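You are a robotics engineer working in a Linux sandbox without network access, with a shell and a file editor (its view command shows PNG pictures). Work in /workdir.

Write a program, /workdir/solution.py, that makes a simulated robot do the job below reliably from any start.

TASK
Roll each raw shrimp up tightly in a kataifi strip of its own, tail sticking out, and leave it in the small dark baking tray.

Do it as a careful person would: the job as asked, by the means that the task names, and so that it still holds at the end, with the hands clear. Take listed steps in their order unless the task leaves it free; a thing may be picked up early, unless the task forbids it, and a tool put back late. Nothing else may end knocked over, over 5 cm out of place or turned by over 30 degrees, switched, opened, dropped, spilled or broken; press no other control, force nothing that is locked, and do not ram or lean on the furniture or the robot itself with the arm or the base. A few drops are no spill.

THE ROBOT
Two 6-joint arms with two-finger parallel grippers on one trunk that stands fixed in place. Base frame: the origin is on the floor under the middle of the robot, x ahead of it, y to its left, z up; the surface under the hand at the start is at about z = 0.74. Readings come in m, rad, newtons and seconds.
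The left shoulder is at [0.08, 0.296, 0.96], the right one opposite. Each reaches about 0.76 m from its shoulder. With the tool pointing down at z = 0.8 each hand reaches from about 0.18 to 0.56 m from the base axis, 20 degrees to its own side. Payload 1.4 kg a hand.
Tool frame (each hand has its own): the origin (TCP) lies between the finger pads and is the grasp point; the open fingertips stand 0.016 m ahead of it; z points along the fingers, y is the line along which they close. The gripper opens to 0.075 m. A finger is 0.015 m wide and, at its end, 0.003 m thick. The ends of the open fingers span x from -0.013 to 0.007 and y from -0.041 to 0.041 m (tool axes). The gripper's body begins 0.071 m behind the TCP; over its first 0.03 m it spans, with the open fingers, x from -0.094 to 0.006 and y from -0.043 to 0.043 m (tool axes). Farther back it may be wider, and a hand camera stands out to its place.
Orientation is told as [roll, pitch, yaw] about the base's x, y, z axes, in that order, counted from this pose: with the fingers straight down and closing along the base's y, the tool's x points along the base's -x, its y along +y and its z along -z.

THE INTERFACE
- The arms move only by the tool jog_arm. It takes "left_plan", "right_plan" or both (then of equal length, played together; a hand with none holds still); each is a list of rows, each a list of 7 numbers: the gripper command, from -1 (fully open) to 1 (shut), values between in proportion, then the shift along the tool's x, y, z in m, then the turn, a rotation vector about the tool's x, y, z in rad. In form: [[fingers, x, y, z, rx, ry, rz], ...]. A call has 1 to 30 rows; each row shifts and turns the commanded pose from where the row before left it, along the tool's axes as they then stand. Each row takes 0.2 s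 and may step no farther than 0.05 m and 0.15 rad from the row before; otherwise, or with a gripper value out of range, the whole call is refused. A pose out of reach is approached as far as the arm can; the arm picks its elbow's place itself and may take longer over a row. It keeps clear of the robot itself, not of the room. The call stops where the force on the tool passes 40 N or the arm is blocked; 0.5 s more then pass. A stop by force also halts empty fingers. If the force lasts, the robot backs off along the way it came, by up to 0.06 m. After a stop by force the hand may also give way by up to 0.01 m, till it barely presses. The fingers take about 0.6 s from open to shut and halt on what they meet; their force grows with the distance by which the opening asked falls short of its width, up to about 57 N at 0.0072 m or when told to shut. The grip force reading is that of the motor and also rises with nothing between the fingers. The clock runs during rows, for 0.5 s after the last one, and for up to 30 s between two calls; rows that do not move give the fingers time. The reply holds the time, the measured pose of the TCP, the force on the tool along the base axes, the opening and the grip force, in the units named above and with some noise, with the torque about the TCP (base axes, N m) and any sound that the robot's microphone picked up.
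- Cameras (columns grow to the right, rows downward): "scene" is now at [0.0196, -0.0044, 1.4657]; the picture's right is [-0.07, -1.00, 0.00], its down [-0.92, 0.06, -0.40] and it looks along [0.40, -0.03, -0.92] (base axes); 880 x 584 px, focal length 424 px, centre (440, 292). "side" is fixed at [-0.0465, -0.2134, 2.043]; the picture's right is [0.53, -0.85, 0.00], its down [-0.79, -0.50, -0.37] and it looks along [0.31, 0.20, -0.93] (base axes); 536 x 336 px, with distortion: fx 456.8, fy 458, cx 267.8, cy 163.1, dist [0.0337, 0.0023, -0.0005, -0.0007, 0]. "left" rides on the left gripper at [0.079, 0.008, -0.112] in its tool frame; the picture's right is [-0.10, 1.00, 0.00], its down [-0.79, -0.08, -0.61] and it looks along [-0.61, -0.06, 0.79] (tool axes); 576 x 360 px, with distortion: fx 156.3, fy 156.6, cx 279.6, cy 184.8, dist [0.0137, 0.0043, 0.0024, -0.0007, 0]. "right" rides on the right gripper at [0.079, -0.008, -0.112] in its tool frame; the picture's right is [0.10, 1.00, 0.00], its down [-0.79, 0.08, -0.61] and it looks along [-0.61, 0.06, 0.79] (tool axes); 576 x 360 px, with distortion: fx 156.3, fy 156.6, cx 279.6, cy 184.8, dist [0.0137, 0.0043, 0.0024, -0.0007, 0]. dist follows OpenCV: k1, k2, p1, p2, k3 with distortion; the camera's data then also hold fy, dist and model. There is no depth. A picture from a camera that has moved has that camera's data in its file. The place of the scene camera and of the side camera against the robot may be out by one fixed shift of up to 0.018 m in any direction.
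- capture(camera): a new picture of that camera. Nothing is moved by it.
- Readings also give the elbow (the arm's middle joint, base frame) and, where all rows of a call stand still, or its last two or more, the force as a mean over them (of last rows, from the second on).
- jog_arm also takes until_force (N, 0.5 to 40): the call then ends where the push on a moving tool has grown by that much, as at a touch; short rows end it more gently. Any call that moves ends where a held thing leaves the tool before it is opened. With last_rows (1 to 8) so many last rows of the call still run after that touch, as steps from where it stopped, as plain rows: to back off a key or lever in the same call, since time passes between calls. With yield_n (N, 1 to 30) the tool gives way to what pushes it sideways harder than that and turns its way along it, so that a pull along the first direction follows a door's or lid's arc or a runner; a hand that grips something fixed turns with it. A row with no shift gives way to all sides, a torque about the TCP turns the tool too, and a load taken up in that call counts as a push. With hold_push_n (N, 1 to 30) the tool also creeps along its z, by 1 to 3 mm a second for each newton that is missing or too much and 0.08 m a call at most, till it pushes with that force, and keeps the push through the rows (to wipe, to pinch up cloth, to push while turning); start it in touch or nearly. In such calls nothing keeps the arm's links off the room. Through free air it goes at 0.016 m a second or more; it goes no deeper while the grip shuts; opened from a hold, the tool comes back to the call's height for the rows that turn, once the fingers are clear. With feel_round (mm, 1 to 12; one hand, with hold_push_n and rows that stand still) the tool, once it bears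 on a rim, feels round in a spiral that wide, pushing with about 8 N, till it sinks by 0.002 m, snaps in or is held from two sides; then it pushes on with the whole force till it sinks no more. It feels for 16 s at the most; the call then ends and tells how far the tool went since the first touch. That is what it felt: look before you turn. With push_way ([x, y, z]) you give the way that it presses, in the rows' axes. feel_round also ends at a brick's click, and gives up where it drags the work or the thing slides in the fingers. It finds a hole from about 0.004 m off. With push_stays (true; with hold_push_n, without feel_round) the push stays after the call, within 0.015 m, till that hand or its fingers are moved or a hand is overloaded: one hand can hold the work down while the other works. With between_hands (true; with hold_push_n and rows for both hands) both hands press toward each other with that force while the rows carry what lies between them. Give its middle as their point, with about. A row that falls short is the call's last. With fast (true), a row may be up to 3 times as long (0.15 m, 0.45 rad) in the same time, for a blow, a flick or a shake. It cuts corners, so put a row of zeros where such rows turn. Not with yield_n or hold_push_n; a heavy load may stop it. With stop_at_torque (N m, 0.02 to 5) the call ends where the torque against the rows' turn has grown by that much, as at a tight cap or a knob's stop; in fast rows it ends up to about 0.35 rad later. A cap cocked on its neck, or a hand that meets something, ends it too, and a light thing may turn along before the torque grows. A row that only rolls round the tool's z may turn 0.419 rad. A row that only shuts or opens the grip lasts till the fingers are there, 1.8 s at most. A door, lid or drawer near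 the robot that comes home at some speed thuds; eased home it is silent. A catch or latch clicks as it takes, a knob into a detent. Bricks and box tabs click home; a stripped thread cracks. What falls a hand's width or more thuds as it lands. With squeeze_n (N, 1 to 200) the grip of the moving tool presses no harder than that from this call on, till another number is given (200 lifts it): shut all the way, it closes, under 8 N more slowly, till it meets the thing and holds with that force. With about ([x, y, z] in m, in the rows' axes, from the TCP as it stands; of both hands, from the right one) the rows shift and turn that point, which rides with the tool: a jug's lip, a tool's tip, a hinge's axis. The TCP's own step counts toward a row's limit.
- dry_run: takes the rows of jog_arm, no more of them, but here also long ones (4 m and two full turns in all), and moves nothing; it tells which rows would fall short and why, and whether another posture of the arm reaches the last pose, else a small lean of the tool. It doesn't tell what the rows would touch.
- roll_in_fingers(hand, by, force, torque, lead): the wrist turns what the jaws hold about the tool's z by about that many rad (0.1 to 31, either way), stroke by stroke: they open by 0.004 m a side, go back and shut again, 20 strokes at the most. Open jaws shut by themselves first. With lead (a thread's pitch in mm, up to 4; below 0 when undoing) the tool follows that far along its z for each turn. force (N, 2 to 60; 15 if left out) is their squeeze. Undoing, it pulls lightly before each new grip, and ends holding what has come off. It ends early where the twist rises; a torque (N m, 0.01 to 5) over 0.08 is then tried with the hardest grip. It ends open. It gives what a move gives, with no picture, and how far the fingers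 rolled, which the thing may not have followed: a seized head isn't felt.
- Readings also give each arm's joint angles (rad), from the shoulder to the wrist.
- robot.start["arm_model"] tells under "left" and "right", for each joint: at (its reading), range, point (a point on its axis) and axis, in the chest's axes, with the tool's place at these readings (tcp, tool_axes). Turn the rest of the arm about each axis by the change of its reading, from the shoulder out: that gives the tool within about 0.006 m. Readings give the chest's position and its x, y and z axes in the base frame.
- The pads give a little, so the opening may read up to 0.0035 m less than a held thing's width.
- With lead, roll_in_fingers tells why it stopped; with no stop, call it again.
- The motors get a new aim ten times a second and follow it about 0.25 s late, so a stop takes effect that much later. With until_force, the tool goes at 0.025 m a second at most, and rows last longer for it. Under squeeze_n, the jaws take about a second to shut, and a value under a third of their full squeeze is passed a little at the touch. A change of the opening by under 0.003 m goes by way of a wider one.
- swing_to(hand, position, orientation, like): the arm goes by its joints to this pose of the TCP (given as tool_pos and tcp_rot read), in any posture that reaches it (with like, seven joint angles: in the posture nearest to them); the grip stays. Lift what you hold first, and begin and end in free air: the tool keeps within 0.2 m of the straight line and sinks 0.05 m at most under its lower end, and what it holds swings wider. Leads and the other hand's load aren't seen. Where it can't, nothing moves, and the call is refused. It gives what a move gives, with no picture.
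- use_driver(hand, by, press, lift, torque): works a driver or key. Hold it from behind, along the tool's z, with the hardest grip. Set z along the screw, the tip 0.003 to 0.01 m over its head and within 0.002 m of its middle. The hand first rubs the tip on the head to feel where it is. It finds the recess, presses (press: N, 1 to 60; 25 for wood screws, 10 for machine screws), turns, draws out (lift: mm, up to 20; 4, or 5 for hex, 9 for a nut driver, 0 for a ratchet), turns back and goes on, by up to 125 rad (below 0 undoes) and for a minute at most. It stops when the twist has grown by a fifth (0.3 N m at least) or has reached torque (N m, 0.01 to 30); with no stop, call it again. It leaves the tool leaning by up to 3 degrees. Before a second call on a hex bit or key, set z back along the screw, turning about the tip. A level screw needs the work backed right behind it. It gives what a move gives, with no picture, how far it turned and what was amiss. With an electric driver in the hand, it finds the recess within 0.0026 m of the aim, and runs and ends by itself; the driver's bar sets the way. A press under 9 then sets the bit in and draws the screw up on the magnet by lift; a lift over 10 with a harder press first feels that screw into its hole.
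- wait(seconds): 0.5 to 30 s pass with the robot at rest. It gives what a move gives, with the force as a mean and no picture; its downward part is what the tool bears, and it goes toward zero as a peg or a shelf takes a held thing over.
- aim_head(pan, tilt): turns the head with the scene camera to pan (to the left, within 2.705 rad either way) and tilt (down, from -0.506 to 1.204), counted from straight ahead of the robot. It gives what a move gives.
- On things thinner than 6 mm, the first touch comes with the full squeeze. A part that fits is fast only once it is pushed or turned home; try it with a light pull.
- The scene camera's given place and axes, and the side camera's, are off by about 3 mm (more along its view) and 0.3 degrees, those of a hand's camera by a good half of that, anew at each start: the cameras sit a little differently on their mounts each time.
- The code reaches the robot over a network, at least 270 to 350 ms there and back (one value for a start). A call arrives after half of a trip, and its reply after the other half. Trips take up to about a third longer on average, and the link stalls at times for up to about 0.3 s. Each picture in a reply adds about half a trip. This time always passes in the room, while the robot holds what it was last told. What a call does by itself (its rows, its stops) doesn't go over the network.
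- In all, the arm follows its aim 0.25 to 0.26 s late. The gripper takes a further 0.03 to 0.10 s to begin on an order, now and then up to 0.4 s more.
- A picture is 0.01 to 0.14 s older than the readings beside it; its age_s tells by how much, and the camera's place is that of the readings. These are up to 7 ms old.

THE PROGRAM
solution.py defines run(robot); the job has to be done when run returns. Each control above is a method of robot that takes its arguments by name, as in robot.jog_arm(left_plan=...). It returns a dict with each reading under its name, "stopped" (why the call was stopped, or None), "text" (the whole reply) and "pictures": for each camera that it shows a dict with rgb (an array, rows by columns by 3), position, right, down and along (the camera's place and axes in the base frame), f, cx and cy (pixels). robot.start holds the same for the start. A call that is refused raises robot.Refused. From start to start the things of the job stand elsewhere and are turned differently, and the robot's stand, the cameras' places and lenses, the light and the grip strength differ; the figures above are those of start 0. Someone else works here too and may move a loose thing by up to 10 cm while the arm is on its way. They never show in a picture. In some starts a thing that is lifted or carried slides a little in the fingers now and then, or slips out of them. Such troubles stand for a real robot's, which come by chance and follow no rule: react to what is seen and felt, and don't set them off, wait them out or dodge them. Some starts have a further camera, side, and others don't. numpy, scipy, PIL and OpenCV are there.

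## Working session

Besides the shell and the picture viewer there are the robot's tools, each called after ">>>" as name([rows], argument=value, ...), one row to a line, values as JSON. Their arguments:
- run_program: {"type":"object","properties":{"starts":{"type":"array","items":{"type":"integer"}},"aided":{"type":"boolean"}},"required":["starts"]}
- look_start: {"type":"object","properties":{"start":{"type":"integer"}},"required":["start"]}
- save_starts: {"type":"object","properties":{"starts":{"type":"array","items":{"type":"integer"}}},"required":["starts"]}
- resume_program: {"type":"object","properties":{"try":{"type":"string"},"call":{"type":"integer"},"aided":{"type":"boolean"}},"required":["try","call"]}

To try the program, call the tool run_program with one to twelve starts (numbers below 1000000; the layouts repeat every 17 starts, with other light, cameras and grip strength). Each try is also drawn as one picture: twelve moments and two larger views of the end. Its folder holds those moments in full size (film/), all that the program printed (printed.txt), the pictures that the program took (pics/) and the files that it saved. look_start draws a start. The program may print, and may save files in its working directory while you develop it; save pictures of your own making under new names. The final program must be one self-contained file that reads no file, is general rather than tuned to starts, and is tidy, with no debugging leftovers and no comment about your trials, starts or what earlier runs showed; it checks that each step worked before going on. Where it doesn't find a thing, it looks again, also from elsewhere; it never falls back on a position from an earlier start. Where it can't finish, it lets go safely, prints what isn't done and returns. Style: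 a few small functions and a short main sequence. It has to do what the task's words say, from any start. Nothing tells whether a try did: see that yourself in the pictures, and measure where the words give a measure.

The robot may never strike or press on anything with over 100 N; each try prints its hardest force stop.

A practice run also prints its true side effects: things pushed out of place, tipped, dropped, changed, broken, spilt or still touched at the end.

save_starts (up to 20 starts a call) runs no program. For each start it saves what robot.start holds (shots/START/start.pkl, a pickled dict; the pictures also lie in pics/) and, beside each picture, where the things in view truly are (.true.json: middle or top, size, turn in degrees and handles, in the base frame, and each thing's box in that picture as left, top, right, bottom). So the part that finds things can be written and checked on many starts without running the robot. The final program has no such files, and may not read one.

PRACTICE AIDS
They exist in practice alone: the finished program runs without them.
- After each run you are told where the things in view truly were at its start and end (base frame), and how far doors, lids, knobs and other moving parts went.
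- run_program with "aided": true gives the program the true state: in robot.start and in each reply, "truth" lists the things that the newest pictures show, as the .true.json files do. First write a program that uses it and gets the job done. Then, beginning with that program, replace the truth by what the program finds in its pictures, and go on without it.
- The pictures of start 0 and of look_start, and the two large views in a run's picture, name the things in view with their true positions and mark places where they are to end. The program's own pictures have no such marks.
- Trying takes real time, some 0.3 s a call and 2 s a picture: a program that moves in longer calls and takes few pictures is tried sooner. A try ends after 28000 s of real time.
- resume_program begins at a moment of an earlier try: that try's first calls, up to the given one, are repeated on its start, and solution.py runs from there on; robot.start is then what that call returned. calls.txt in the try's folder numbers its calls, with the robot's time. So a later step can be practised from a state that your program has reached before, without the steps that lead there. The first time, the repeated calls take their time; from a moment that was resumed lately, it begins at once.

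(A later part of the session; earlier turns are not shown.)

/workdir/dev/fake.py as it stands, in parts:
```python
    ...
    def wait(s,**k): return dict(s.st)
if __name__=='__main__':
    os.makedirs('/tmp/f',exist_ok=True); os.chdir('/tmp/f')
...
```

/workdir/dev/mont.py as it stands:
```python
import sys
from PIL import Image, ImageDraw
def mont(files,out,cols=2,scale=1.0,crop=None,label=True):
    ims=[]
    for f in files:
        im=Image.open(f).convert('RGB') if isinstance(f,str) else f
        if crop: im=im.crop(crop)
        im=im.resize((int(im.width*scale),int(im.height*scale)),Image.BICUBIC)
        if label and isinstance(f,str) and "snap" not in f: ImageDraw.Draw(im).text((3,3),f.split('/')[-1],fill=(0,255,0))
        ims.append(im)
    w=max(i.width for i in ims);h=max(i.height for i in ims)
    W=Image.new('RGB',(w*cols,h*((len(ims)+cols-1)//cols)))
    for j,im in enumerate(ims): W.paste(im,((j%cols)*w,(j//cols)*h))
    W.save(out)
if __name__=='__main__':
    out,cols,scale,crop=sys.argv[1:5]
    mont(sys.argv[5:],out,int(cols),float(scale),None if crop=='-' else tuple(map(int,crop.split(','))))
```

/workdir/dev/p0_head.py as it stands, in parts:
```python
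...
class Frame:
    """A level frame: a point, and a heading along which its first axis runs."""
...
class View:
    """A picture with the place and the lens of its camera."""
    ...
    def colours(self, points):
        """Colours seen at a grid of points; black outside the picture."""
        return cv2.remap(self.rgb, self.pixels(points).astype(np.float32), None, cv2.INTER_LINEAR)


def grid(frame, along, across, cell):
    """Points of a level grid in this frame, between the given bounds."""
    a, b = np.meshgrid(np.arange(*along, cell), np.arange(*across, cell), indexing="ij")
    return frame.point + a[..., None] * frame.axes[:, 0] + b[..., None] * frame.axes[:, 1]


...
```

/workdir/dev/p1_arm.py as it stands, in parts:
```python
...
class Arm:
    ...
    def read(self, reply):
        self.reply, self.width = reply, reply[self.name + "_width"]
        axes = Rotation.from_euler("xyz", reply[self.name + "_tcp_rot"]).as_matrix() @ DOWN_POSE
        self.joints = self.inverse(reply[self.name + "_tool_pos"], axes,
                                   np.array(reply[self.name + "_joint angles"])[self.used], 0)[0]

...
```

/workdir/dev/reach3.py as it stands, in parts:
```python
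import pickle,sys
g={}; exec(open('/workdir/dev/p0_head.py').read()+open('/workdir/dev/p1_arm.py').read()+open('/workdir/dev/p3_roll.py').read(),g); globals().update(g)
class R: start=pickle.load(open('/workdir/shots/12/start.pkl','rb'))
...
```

>>> run_program(starts=[12,15,7,6,29,32,24,23], aided=true)

```text
start 12: the program ran to its end; ended at 353 s after 162 calls; force stops 0; side effects: none; picture: runs/030_start12/film.png
truly, at the start (base frame, m): small dark baking tray top [0.44, -0.185, 0.744], turned -90.0 degrees; buttered kataifi strip middle [0.413, 0.173, 0.763], its own corners [[0.298, 0.193, 0.761], [0.297, 0.153, 0.761], [0.528, 0.155, 0.763], [0.529, 0.191, 0.763]], 100% lying open; buttered kataifi strip middle [0.412, 0.043, 0.763], its own corners [[0.296, 0.063, 0.761], [0.298, 0.026, 0.761], [0.525, 0.023, 0.763], [0.528, 0.062, 0.763]], 100% lying open; straightened raw shrimp middle [0.524, 0.391, 0.75], turned -124.0 degrees; straightened raw shrimp middle [0.39, 0.378, 0.755], turned -96.0 degrees; blue shrimp dish middle [0.356, 0.381, 0.746], turned -92.0 degrees; pastry board middle [0.443, 0.108, 0.751], turned -91.0 degrees; small dark baking tray middle [0.44, -0.185, 0.747], turned -90.0 degrees; recipe leaflet middle [0.704, 0.091, 0.873], turned -90.0 degrees
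truly, at the end (base frame, m): small dark baking tray top [0.44, -0.184, 0.744], turned -90.0 degrees; buttered kataifi strip middle [0.413, 0.173, 0.763], its own corners [[0.298, 0.193, 0.761], [0.297, 0.153, 0.761], [0.528, 0.155, 0.763], [0.529, 0.191, 0.763]], 100% lying open; buttered kataifi strip middle [0.39, -0.156, 0.75], its own corners [[0.395, -0.113, 0.747], [0.364, -0.133, 0.748], [0.396, -0.233, 0.752], [0.422, -0.207, 0.747]], 62% lying open; straightened raw shrimp middle [0.524, 0.391, 0.75], turned -124.0 degrees; straightened raw shrimp middle [0.444, -0.115, 0.753], turned -172.0 degrees; small dark baking tray middle [0.44, -0.184, 0.747], turned -90.0 degrees; pastry board middle [0.443, 0.108, 0.751], turned -91.0 degrees; blue shrimp dish middle [0.356, 0.381, 0.746], turned -92.0 degrees; sealed dough carton middle [0.7, -0.278, 0.765], turned -94.0 degrees; recipe leaflet middle [0.704, 0.091, 0.873], turned -90.0 degrees

start 15: the program ran to its end; ended at 232 s after 106 calls; force stops 0; side effects: none; picture: runs/030_start15/film.png
truly, at the start (base frame, m): small dark baking tray top [0.49, -0.285, 0.744], turned -90.0 degrees; buttered kataifi strip middle [0.424, 0.05, 0.763], its own corners [[0.308, 0.066, 0.761], [0.309, 0.026, 0.761], [0.54, 0.036, 0.763], [0.539, 0.072, 0.763]], 100% lying open; buttered kataifi strip middle [0.427, -0.08, 0.763], its own corners [[0.311, -0.064, 0.761], [0.314, -0.101, 0.761], [0.541, -0.095, 0.763], [0.543, -0.056, 0.763]], 100% lying open; straightened raw shrimp middle [0.409, 0.26, 0.755], turned 48.0 degrees; straightened raw shrimp middle [0.615, 0.235, 0.75], turned 66.0 degrees; pastry board middle [0.457, -0.014, 0.751], turned -88.0 degrees; blue shrimp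 dish middle [0.437, 0.282, 0.746], turned -107.0 degrees; small dark baking tray middle [0.49, -0.285, 0.747], turned -90.0 degrees; recipe leaflet middle [0.759, 0.0, 0.873], turned -90.0 degrees
truly, at the end (base frame, m): small dark baking tray top [0.49, -0.285, 0.744], turned -90.0 degrees; buttered kataifi strip middle [0.435, 0.05, 0.763], its own corners [[0.32, 0.069, 0.762], [0.321, 0.028, 0.763], [0.55, 0.033, 0.763], [0.55, 0.069, 0.763]], 100% lying open; buttered kataifi strip middle [0.434, -0.08, 0.763], its own corners [[0.318, -0.061, 0.761], [0.32, -0.098, 0.761], [0.548, -0.098, 0.763], [0.55, -0.06, 0.763]], 100% lying open; straightened raw shrimp middle [0.502, -0.22, 0.752], turned 178.0 degrees; straightened raw shrimp middle [0.615, 0.235, 0.75], turned 66.0 degrees; small dark baking tray middle [0.49, -0.285, 0.747], turned -90.0 degrees; pastry board middle [0.464, -0.015, 0.751], turned -89.0 degrees; blue shrimp dish middle [0.437, 0.282, 0.746], turned -107.0 degrees; sealed dough carton middle [0.75, -0.378, 0.765], turned -94.0 degrees; recipe leaflet middle [0.759, 0.0, 0.873], turned -90.0 degrees

start 7: the program ran to its end; ended at 206 s after 95 calls; force stops 0; side effects: none; picture: runs/030_start7/film.png
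truly, at the start (base frame, m): small dark baking tray top [0.49, -0.385, 0.744], turned -90.0 degrees; buttered kataifi strip middle [0.439, -0.016, 0.763], its own corners [[0.325, 0.013, 0.761], [0.322, -0.027, 0.761], [0.552, -0.042, 0.763], [0.555, -0.006, 0.763]], 100% lying open; buttered kataifi strip middle [0.428, -0.145, 0.763], its own corners [[0.314, -0.117, 0.761], [0.314, -0.154, 0.761], [0.54, -0.172, 0.763], [0.545, -0.134, 0.763]], 100% lying open; straightened raw shrimp middle [0.498, 0.246, 0.756], turned -158.0 degrees; straightened raw shrimp middle [0.368, 0.177, 0.75], turned 135.0 degrees; pastry board middle [0.464, -0.083, 0.751], turned -95.0 degrees; blue shrimp dish middle [0.529, 0.192, 0.746], turned -85.0 degrees; small dark baking tray middle [0.49, -0.385, 0.747], turned -90.0 degrees
truly, at the end (base frame, m): small dark baking tray top [0.49, -0.385, 0.744], turned -90.0 degrees; buttered kataifi strip middle [0.45, -0.016, 0.765], its own corners [[0.362, 0.012, 0.763], [0.366, -0.024, 0.77], [0.553, -0.042, 0.763], [0.556, -0.006, 0.763]], 91% lying open; buttered kataifi strip middle [0.428, -0.145, 0.763], its own corners [[0.314, -0.117, 0.761], [0.314, -0.154, 0.761], [0.54, -0.172, 0.763], [0.545, -0.134, 0.763]], 100% lying open; straightened raw shrimp middle [0.498, 0.246, 0.756], turned -158.0 degrees; straightened raw shrimp middle [0.461, -0.322, 0.753], turned -3.0 degrees; small dark baking tray middle [0.49, -0.385, 0.747], turned -90.0 degrees; pastry board middle [0.464, -0.083, 0.751], turned -95.0 degrees; sealed dough carton middle [0.75, -0.478, 0.765], turned -94.0 degrees; blue shrimp dish middle [0.529, 0.192, 0.746], turned -85.0 degrees; recipe leaflet middle [0.751, 0.014, 0.873], turned -94.0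 degrees

start 6: the program ran to its end; ended at 341 s after 156 calls; force stops 0; side effects: none; picture: runs/030_start6/film.png
truly, at the start (base frame, m): small dark baking tray top [0.44, -0.335, 0.744], turned -90.0 degrees; buttered kataifi strip middle [0.383, -0.012, 0.763], its own corners [[0.268, 0.004, 0.761], [0.269, -0.036, 0.761], [0.499, -0.025, 0.763], [0.498, 0.011, 0.763]], 100% lying open; buttered kataifi strip middle [0.388, -0.141, 0.763], its own corners [[0.271, -0.127, 0.761], [0.275, -0.164, 0.761], [0.502, -0.156, 0.763], [0.503, -0.117, 0.763]], 100% lying open; straightened raw shrimp middle [0.428, 0.214, 0.755], turned 86.0 degrees; straightened raw shrimp middle [0.466, 0.187, 0.755], turned -100.0 degrees; pastry board middle [0.417, -0.076, 0.751], turned -88.0 degrees; blue shrimp dish middle [0.402, 0.21, 0.746], turned -97.0 degrees; small dark baking tray middle [0.44, -0.335, 0.747], turned -90.0 degrees; recipe leaflet middle [0.697, 0.074, 0.873], turned -87.0 degrees
truly, at the end (base frame, m): small dark baking tray top [0.44, -0.332, 0.744], turned -90.0 degrees; buttered kataifi strip middle [0.391, -0.303, 0.75], its own corners [[0.402, -0.281, 0.761], [0.37, -0.282, 0.756], [0.404, -0.38, 0.752], [0.429, -0.358, 0.745]], 59% lying open; buttered kataifi strip middle [0.388, -0.141, 0.763], its own corners [[0.271, -0.127, 0.761], [0.275, -0.164, 0.761], [0.502, -0.156, 0.763], [0.503, -0.117, 0.763]], 100% lying open; straightened raw shrimp middle [0.446, -0.263, 0.755], turned 178.0 degrees; straightened raw shrimp middle [0.465, 0.187, 0.755], turned -101.0 degrees; small dark baking tray middle [0.44, -0.332, 0.747], turned -90.0 degrees; pastry board middle [0.417, -0.076, 0.751], turned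 -88.0 degrees; blue shrimp dish middle [0.402, 0.21, 0.746], turned -97.0 degrees; sealed dough carton middle [0.7, -0.428, 0.765], turned -94.0 degrees; recipe leaflet middle [0.697, 0.074, 0.873], turned -87.0 degrees

start 29: the program ran to its end; ended at 444 s after 177 calls; force stops 3, the hardest at 60 N; side effects: none; picture: runs/030_start29/film.png
truly, at the start (base frame, m): small dark baking tray top [0.44, -0.185, 0.744], turned -90.0 degrees; buttered kataifi strip middle [0.413, 0.173, 0.763], its own corners [[0.298, 0.193, 0.761], [0.297, 0.153, 0.761], [0.528, 0.155, 0.763], [0.529, 0.191, 0.763]], 100% lying open; buttered kataifi strip middle [0.412, 0.043, 0.763], its own corners [[0.296, 0.063, 0.761], [0.298, 0.026, 0.761], [0.525, 0.023, 0.763], [0.528, 0.062, 0.763]], 100% lying open; straightened raw shrimp middle [0.524, 0.391, 0.75], turned -124.0 degrees; straightened raw shrimp middle [0.39, 0.378, 0.755], turned -96.0 degrees; blue shrimp dish middle [0.356, 0.381, 0.746], turned -92.0 degrees; pastry board middle [0.443, 0.108, 0.751], turned -91.0 degrees; small dark baking tray middle [0.44, -0.185, 0.747], turned -90.0 degrees; recipe leaflet middle [0.704, 0.091, 0.873], turned -90.0 degrees
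truly, at the end (base frame, m): small dark baking tray top [0.44, -0.189, 0.744], turned -90.0 degrees; buttered kataifi strip middle [0.439, 0.151, 0.763], its own corners [[0.322, 0.159, 0.761], [0.326, 0.119, 0.761], [0.556, 0.145, 0.763], [0.552, 0.181, 0.763]], 100% lying open; buttered kataifi strip middle [0.443, 0.021, 0.763], its own corners [[0.333, 0.03, 0.747], [0.339, -0.004, 0.747], [0.558, 0.013, 0.763], [0.557, 0.052, 0.763]], 100% lying open; straightened raw shrimp middle [0.524, 0.391, 0.75], turned -124.0 degrees; straightened raw shrimp middle [0.322, 0.368, 0.755], turned -74.0 degrees; small dark baking tray middle [0.44, -0.189, 0.747], turned -90.0 degrees; pastry board middle [0.475, 0.09, 0.751], turned -85.0 degrees; blue shrimp dish middle [0.356, 0.381, 0.746], turned -92.0 degrees; sealed dough carton middle [0.7, -0.278, 0.765], turned -94.0 degrees; recipe leaflet middle [0.711, 0.092, 0.873], turned -88.0 degrees

start 32: the program ran to its end; ended at 355 s after 159 calls; force stops 0; side effects: none; picture: runs/030_start32/film.png
truly, at the start (base frame, m): small dark baking tray top [0.49, -0.285, 0.744], turned -90.0 degrees; buttered kataifi strip middle [0.424, 0.05, 0.763], its own corners [[0.308, 0.066, 0.761], [0.309, 0.026, 0.761], [0.54, 0.036, 0.763], [0.539, 0.072, 0.763]], 100% lying open; buttered kataifi strip middle [0.427, -0.08, 0.763], its own corners [[0.311, -0.064, 0.761], [0.314, -0.101, 0.761], [0.541, -0.095, 0.763], [0.543, -0.056, 0.763]], 100% lying open; straightened raw shrimp middle [0.409, 0.26, 0.755], turned 48.0 degrees; straightened raw shrimp middle [0.615, 0.235, 0.75], turned 66.0 degrees; pastry board middle [0.457, -0.014, 0.751], turned -88.0 degrees; blue shrimp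 dish middle [0.437, 0.282, 0.746], turned -107.0 degrees; small dark baking tray middle [0.49, -0.285, 0.747], turned -90.0 degrees
truly, at the end (base frame, m): small dark baking tray top [0.49, -0.285, 0.744], turned -90.0 degrees; buttered kataifi strip middle [0.433, -0.251, 0.751], its own corners [[0.449, -0.239, 0.758], [0.432, -0.245, 0.751], [0.412, -0.308, 0.745], [0.447, -0.315, 0.748]], 52% lying open; buttered kataifi strip middle [0.427, -0.08, 0.763], its own corners [[0.311, -0.064, 0.761], [0.314, -0.101, 0.761], [0.541, -0.095, 0.763], [0.543, -0.056, 0.763]], 100% lying open; straightened raw shrimp middle [0.491, -0.22, 0.755], turned 177.0 degrees; straightened raw shrimp middle [0.615, 0.235, 0.75], turned 66.0 degrees; small dark baking tray middle [0.49, -0.285, 0.747], turned -90.0 degrees; pastry board middle [0.457, -0.014, 0.751], turned -88.0 degrees; blue shrimp dish middle [0.437, 0.282, 0.746], turned -107.0 degrees; sealed dough carton middle [0.75, -0.378, 0.765], turned -94.0 degrees; recipe leaflet middle [0.759, 0.0, 0.873], turned -90.0 degrees

start 24: the program ran to its end; ended at 366 s after 162 calls; force stops 0; side effects: none; picture: runs/030_start24/film.png
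truly, at the start (base frame, m): small dark baking tray top [0.49, -0.385, 0.744], turned -90.0 degrees; buttered kataifi strip middle [0.439, -0.016, 0.763], its own corners [[0.325, 0.013, 0.761], [0.322, -0.027, 0.761], [0.552, -0.042, 0.763], [0.555, -0.006, 0.763]], 100% lying open; buttered kataifi strip middle [0.428, -0.145, 0.763], its own corners [[0.314, -0.117, 0.761], [0.314, -0.154, 0.761], [0.54, -0.172, 0.763], [0.545, -0.134, 0.763]], 100% lying open; straightened raw shrimp middle [0.498, 0.246, 0.756], turned -158.0 degrees; straightened raw shrimp middle [0.368, 0.177, 0.75], turned 135.0 degrees; pastry board middle [0.464, -0.083, 0.751], turned -95.0 degrees; blue shrimp dish middle [0.529, 0.192, 0.746], turned -85.0 degrees; small dark baking tray middle [0.49, -0.385, 0.747], turned -90.0 degrees
truly, at the end (base frame, m): small dark baking tray top [0.494, -0.385, 0.744], turned -92.0 degrees; buttered kataifi strip middle [0.52, -0.35, 0.75], its own corners [[0.565, -0.314, 0.754], [0.527, -0.309, 0.753], [0.481, -0.391, 0.745], [0.512, -0.409, 0.745]], 65% lying open; buttered kataifi strip middle [0.428, -0.145, 0.763], its own corners [[0.314, -0.117, 0.761], [0.314, -0.154, 0.761], [0.54, -0.172, 0.763], [0.545, -0.134, 0.763]], 100% lying open; straightened raw shrimp middle [0.498, 0.246, 0.756], turned -158.0 degrees; straightened raw shrimp middle [0.473, -0.325, 0.754], turned 10.0 degrees; small dark baking tray middle [0.494, -0.385, 0.747], turned -92.0 degrees; pastry board middle [0.464, -0.083, 0.751], turned -95.0 degrees; sealed dough carton middle [0.75, -0.478, 0.765], turned -94.0 degrees; blue shrimp dish middle [0.529, 0.192, 0.746], turned -85.0 degrees; recipe leaflet middle [0.751, 0.014, 0.873], turned -94.0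 degrees

start 23: the program ran to its end; ended at 344 s after 163 calls; force stops 0; side effects: none; picture: runs/030_start23/film.png
truly, at the start (base frame, m): small dark baking tray top [0.44, -0.335, 0.744], turned -90.0 degrees; buttered kataifi strip middle [0.383, -0.012, 0.763], its own corners [[0.268, 0.004, 0.761], [0.269, -0.036, 0.761], [0.499, -0.025, 0.763], [0.498, 0.011, 0.763]], 100% lying open; buttered kataifi strip middle [0.388, -0.141, 0.763], its own corners [[0.271, -0.127, 0.761], [0.275, -0.164, 0.761], [0.502, -0.156, 0.763], [0.503, -0.117, 0.763]], 100% lying open; straightened raw shrimp middle [0.428, 0.214, 0.755], turned 86.0 degrees; straightened raw shrimp middle [0.466, 0.187, 0.755], turned -100.0 degrees; pastry board middle [0.417, -0.076, 0.751], turned -88.0 degrees; blue shrimp dish middle [0.402, 0.21, 0.746], turned -97.0 degrees; small dark baking tray middle [0.44, -0.335, 0.747], turned -90.0 degrees; recipe leaflet middle [0.697, 0.074, 0.873], turned -87.0 degrees
truly, at the end (base frame, m): small dark baking tray top [0.442, -0.334, 0.744], turned -90.0 degrees; buttered kataifi strip middle [0.386, -0.29, 0.751], its own corners [[0.407, -0.272, 0.762], [0.368, -0.279, 0.751], [0.391, -0.366, 0.745], [0.423, -0.352, 0.75]], 59% lying open; buttered kataifi strip middle [0.388, -0.141, 0.763], its own corners [[0.271, -0.127, 0.761], [0.275, -0.164, 0.761], [0.502, -0.156, 0.763], [0.503, -0.117, 0.763]], 100% lying open; straightened raw shrimp middle [0.448, -0.265, 0.753], turned 176.0 degrees; straightened raw shrimp middle [0.466, 0.187, 0.755], turned -101.0 degrees; small dark baking tray middle [0.442, -0.334, 0.747], turned -90.0 degrees; pastry board middle [0.417, -0.076, 0.751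], turned -88.0 degrees; blue shrimp dish middle [0.402, 0.21, 0.746], turned -97.0 degrees; sealed dough carton middle [0.7, -0.428, 0.765], turned -94.0 degrees; recipe leaflet middle [0.697, 0.074, 0.873], turned -87.0 degrees
```

```bash
cd /workdir; for n in 12 6 32 24; do echo == $n; cut -c1-220 runs/030_start$n/log.txt | grep -v '^cal\|^laid\| raised' | sed -E 's/ +/ /g; s/\[ /[/g' | awk '/turned/{c++; if(c>4) next} {print}'; done; for n in 15 7 23; do echo == $n; grep 'adjusted\|folded\|rest\|STOP' runs/030_start$n/log.txt; done; python3 dev/mont.py v/a.png 8 0.65 - $(ls runs/030_start{12,6,32,24}/snap*.png)
```

```text
== 12
adjusted 2 w34 tip66,47 F-2 s64,0,13 y2 t0 a77 r64 o-0 L166,0,1
tray z -3.1 scoop -45.0 t0 -10.0 lift 0.003
folded w12 tip85,45 F-1 s64,0,13 y3 t1 a226 r27 o1 L165,0,1
snug w24 tip68,16 F1 s68,2,17 y3 t24 a226 r19 o0 L161,-2,1
rest w16 tip127,50 F-2 s110,8,15 y6 t137 a24 r13 o-1 L119,-7,1
pinched w28 tip111,9 F2 s112,9,13 y5 t141 a30 r12 o-2 L118,-8,1
over tray w26 tip24,25 F0 s25,0,28 y-3 t147 a45 r15 o-3 L87,-32,8 [1. 0. 0.]
at wall w26 tip16,12 F2 s17,1,16 y-1 t147 a44 r13 o-3 L93,-33,9
left w32 tip20,38 F-3 s17,1,17 y0 t147 a40 r14 o-3 L93,-33,9
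 in w30 tip18,15 F12 s18,1,16 y2 t147 a44 r14 o-3 L93,-33,9
 turned w16 tip12,12 F3 s16,1,16 y11 t145 a25 r9 o-30 L95,-29,9 | 1 s14,1,14 y9 t148 a10 r7 o-36 L98,-28,9
 turned w16 tip13,11 F2 s15,-1,14 y11 t94 a0 r8 o-43 L98,-24,9 | 3 s13,-1,14 y11 t104 a348 r8 o-42 L100,-24,9
 turned w15 tip13,11 F1 s17,0,16 y6 t36 a12 r10 o-45 L96,-24,9 | 3 s14,-1,13 y4 t53 a360 r7 o-44 L98,-23,9
 turned w15 tip12,10 F4 s13,-3,14 y4 t6 a348 r8 o-43 L100,-20,9 | 3 s13,-4,14 y6 t8 a354 r8 o-42 L100,-19,9
 in w29 tip18,9 F2 s13,-4,14 y6 t8 a354 r8 o-42 L100,-19,9
end w70 tip11,41 F3 s11,-7,12 y7 t145 a317 r7 o-44 L102,-14,9
== 6
adjusted 1 w34 tip66,47 F-1 s66,1,13 y-1 t1 a76 r70 o-0 L164,-1,1
tray z -0.8 scoop -25.0 t0 -20.0 lift 0.003
folded w12 tip83,45 F-0 s65,2,12 y4 t2 a242 r20 o6 L164,-2,1
snug w27 tip67,15 F1 s65,4,14 y2 t21 a294 r16 o4 L161,-3,1
rest w16 tip122,51 F-1 s107,10,14 y8 t128 a72 r13 o5 L119,-10,1
pinched w28 tip107,11 F1 s105,9,14 y6 t123 a69 r11 o5 L120,-9,1
over tray w28 tip22,25 F2 s26,0,29 y-6 t135 a88 r12 o8 L92,-27,5 [2. 0. 1.]
at wall w28 tip15,11 F1 s16,0,15 y-6 t135 a87 r11 o7 L100,-27,4
left w34 tip20,38 F-3 s17,0,15 y-4 t133 a87 r11 o6 L100,-27,4
 in w29 tip17,17 F19 s18,0,15 y-4 t134 a90 r12 o7 L99,-27,4
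 turned w17 tip12,13 F4 s14,-1,12 y11 t134 a217 r15 o-28 L101,-15,5 | 1 s14,0,10 y6 t146 a210 r16 o-31 L101,-16,5
 turned w14 tip11,16 F5 s7,1,12 y6 t77 a231 r15 o-34 L105,-16,5 | 2 s11,0,11 y2 t53 a225 r14 o-34 L101,-15,5
 turned w16 tip12,11 F2 s11,-2,13 y0 t16 a255 r12 o-38 L101,-13,5 | 3 s7,-2,11 y0 t2 a250 r15 o-37 L105,-13,5
 turned w17 tip12,11 F2 s7,-3,12 y-6 t69 a252 r13 o-36 L105,-12,5 | 3 s5,-2,11 y0 t54 a251 r16 o-37 L108,-13,5
 in w30 tip21,10 F2 s9,-3,11 y-4 t47 a247 r13 o-36 L104,-12,5
end w70 tip6,38 F-2 s5,-5,12 y-1 t104 a260 r20 o-39 L107,-9,5
== 32
adjusted 1 w34 tip65,46 F-2 s66,2,13 y1 t1 a78 r67 o-2 L165,-2,1
tray z -3.7 scoop -45.0 t0 -20.0 lift 0.0
folded w12 tip86,42 F-3 s66,2,12 y5 t1 a213 r33 o2 L164,-2,1
snug w26 tip71,16 F1 s71,6,18 y4 t23 a333 r17 o-0 L159,-6,1
rest w17 tip134,51 F-1 s122,17,11 y15 t166 a170 r15 o-0 L108,-17,1
pinched w27 tip125,11 F3 s124,17,10 y15 t169 a174 r16 o1 L106,-17,1
over tray w27 tip23,25 F2 s26,-4,29 y-6 t169 a196 r16 o1 L80,-45,6 [2. -4. 1.]
at wall w27 tip13,12 F2 s16,1,17 y-6 t169 a193 r14 o0 L87,-53,6
left w33 tip17,38 F-2 s16,0,15 y-4 t169 a192 r14 o1 L87,-52,6
 in w30 tip16,18 F17 s16,0,15 y-4 t169 a192 r14 o1 L87,-52,6
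 turned w17 tip11,11 F3 s13,-2,15 y4 t110 a260 r19 o-23 L92,-49,6 | 4 s9,-1,14 y4 t132 a256 r18 o-25 L96,-50,6
 turned w16 tip12,11 F1 s11,-1,16 y-1 t66 a263 r17 o-27 L93,-50,6 | 1 s13,-1,14 y0 t53 a259 r18 o-26 L91,-50,6
 turned w16 tip13,11 F2 s12,-2,18 y0 t13 a262 r15 o-27 L92,-49,6 | 2 s10,-3,14 y0 t1 a258 r17 o-25 L94,-48,6
 turned w16 tip12,12 F2 s8,-3,16 y-4 t67 a255 r15 o-28 L96,-48,6 | 2 s8,-3,15 y-4 t65 a258 r16 o-27 L97,-48,6
 in w30 tip20,12 F2 s8,-3,15 y-4 t67 a258 r16 o-27 L96,-48,6
end w70 tip12,39 F-1 s12,-10,15 y-3 t76 a271 r23 o-30 L93,-41,6
== 24
adjusted 2 w34 tip67,47 F-1 s66,1,13 y1 t1 a78 r65 o0 L165,-1,1
tray z -0.4 scoop -35.0 t0 -29.999999999999996 lift 0.0
folded w12 tip89,44 F-2 s66,1,13 y1 t1 a222 r28 o4 L165,-1,1
snug w25 tip68,15 F1 s71,4,16 y0 t23 a314 r16 o5 L160,-4,1
rest w17 tip131,51 F-1 s108,3,13 y0 t135 a96 r14 o7 L123,-2,1
pinched w28 tip108,11 F3 s108,3,13 y1 t138 a100 r12 o6 L123,-2,1
over tray w28 tip24,25 F-2 s29,6,27 y-5 t156 a119 r13 o6 L64,8,1 [5. 6. -1.]
at wall w28 tip14,13 F-1 s14,1,16 y-5 t156 a115 r13 o7 L79,13,1
left w34 tip19,39 F-1 s14,1,13 y-1 t150 a110 r15 o5 L80,13,1
 in w30 tip23,16 F5 s16,2,13 y0 t149 a111 r14 o6 L81,13,1
 turned w15 tip12,13 F2 s12,2,12 y-6 t129 a166 r11 o43 L85,13,1 | 2 s13,3,11 y-6 t132 a156 r13 o41 L84,12,1
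 turned w0 tip13,14 F3 s21,5,10 y3 t137 a118 r8 o53 L83,15,1 | 2 s20,5,10 y3 t143 a119 r7 o53 L84,15,1
 turned w0 tip11,16 F5 s7,7,9 y-1 t158 a142 r4 o54 L87,10,1 | 1 s7,7,9 y-1 t156 a142 r4 o54 L87,10,1
 turned w12 tip13,12 F2 s7,8,11 y0 t72 a121 r2 o58 L86,9,1 | 3 s6,8,11 y0 t71 a135 r1 o57 L87,8,1
 in w30 tip22,12 F1 s6,8,11 y0 t71 a135 r1 o57 L87,8,1
STOP right stopped in row 8 (right hand): the held thing left the tool; the commanded pose is now the measured one []
end w70 tip17,39 F3 s14,14,10 y9 t6 a87 r10 o52 L79,3,1
== 15
adjusted 2 w34 tip65,46 F-2 s65,-0,13 y3 t0 a78 r66 o0 L166,0,1
folded w12 tip104,37 F-2 s74,0,13 y1 t0 a76 r64 o2 L168,-4,1
rest w17 tip132,50 F-2 s97,3,11 y14 t151 a83 r86 o-1 L144,-7,1
== 7
adjusted 1 w34 tip66,47 F-3 s63,2,13 y0 t13 a71 r37 o7 L169,-2,1
folded w12 tip83,46 F-0 s60,1,13 y3 t1 a70 r32 o7 L172,-1,1
rest w17 tip121,50 F-1 s97,3,10 y2 t158 a85 r61 o4 L134,-3,1
== 23
adjusted 2 w34 tip65,46 F-2 s67,2,13 y0 t1 a78 r69 o-2 L163,-2,1
folded w12 tip89,43 F-3 s66,2,13 y1 t0 a224 r26 o1 L164,-2,1
rest w17 tip125,51 F-3 s113,14,11 y12 t164 a149 r14 o-4 L116,-14,1
STOP right stopped in row 10 (right hand): the held thing left the tool; the commanded pose is now the measured one []
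```

View /workdir/v/a.png

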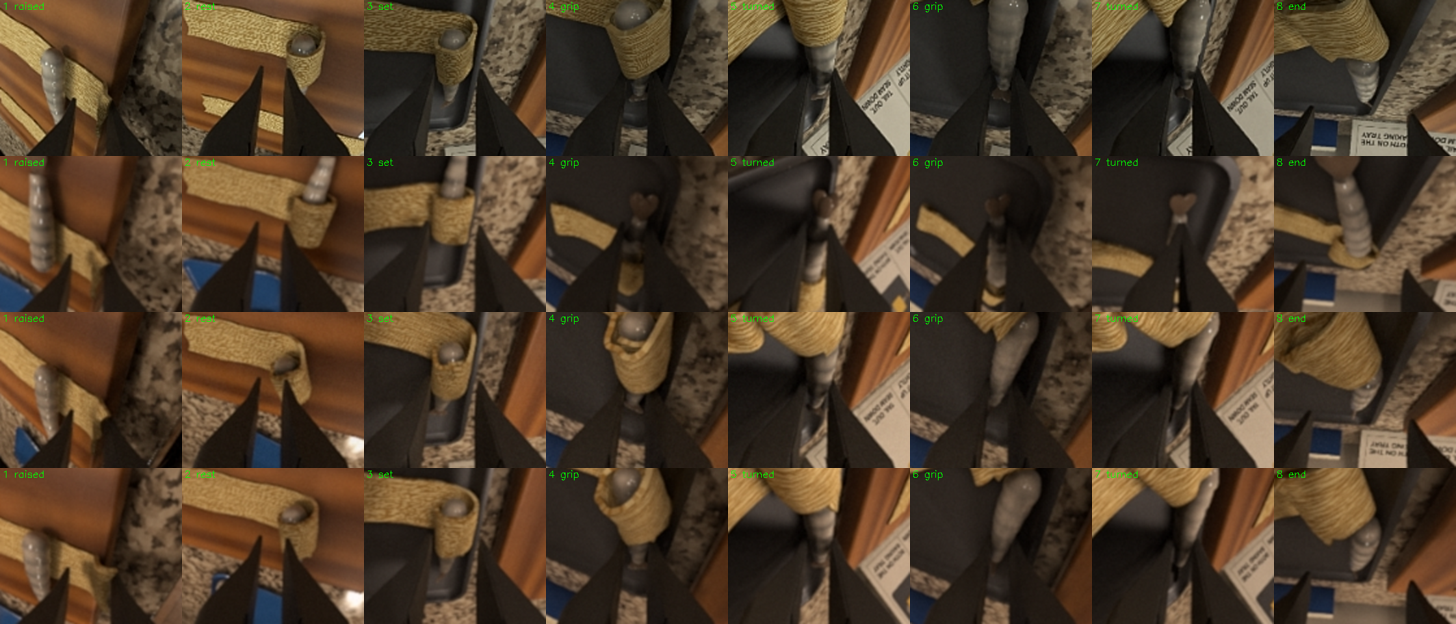

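```bash
cd /workdir; cat > dev/top.py <<'E'
"""top view of the counter from a scene picture"""
import sys,json
exec(open('/workdir/dev/p0_head.py').read())
def load(p):
    d=json.load(open(p[:-4]+'.json')); d['rgb']=cv2.imread(p)[...,::-1]; return View(d)
def top(v,z=0.745,cell=0.002):
    g=grid(Frame([0,0,z],0),(0.12,0.85),(-0.8,0.6),cell); im=v.colours(g)[::-1,::-1].clip(0,255).astype(np.uint8).copy()
    for y in np.arange(-0.8,0.61,0.1): c=int((0.6-y)/cell); im[-8:,max(c-1,0):c+1]=(0,255,0); cv2.putText(im,'%.1f'%y,(c-12,im.shape[0]-10),0,0.35,(0,255,0))
    for x in np.arange(0.2,0.85,0.1): r=int((0.85-x)/cell); im[r-1:r+1,:8]=(0,255,0); cv2.putText(im,'%.1f'%x,(10,r+3),0,0.35,(0,255,0))
    return im
if __name__=='__main__':
    ims=[top(load(p)) for p in sys.argv[1:]]; cv2.imwrite('/workdir/v/a.png',np.vstack([np.hstack(ims[i:i+2]) for i in range(0,len(ims),2)])[...,::-1])
E
python3 dev/top.py $(for n in 12 7 6 15; do ls runs/030_start$n/pics/*scene.png | sed -n 2p; done)
```

```text
(no output)
```

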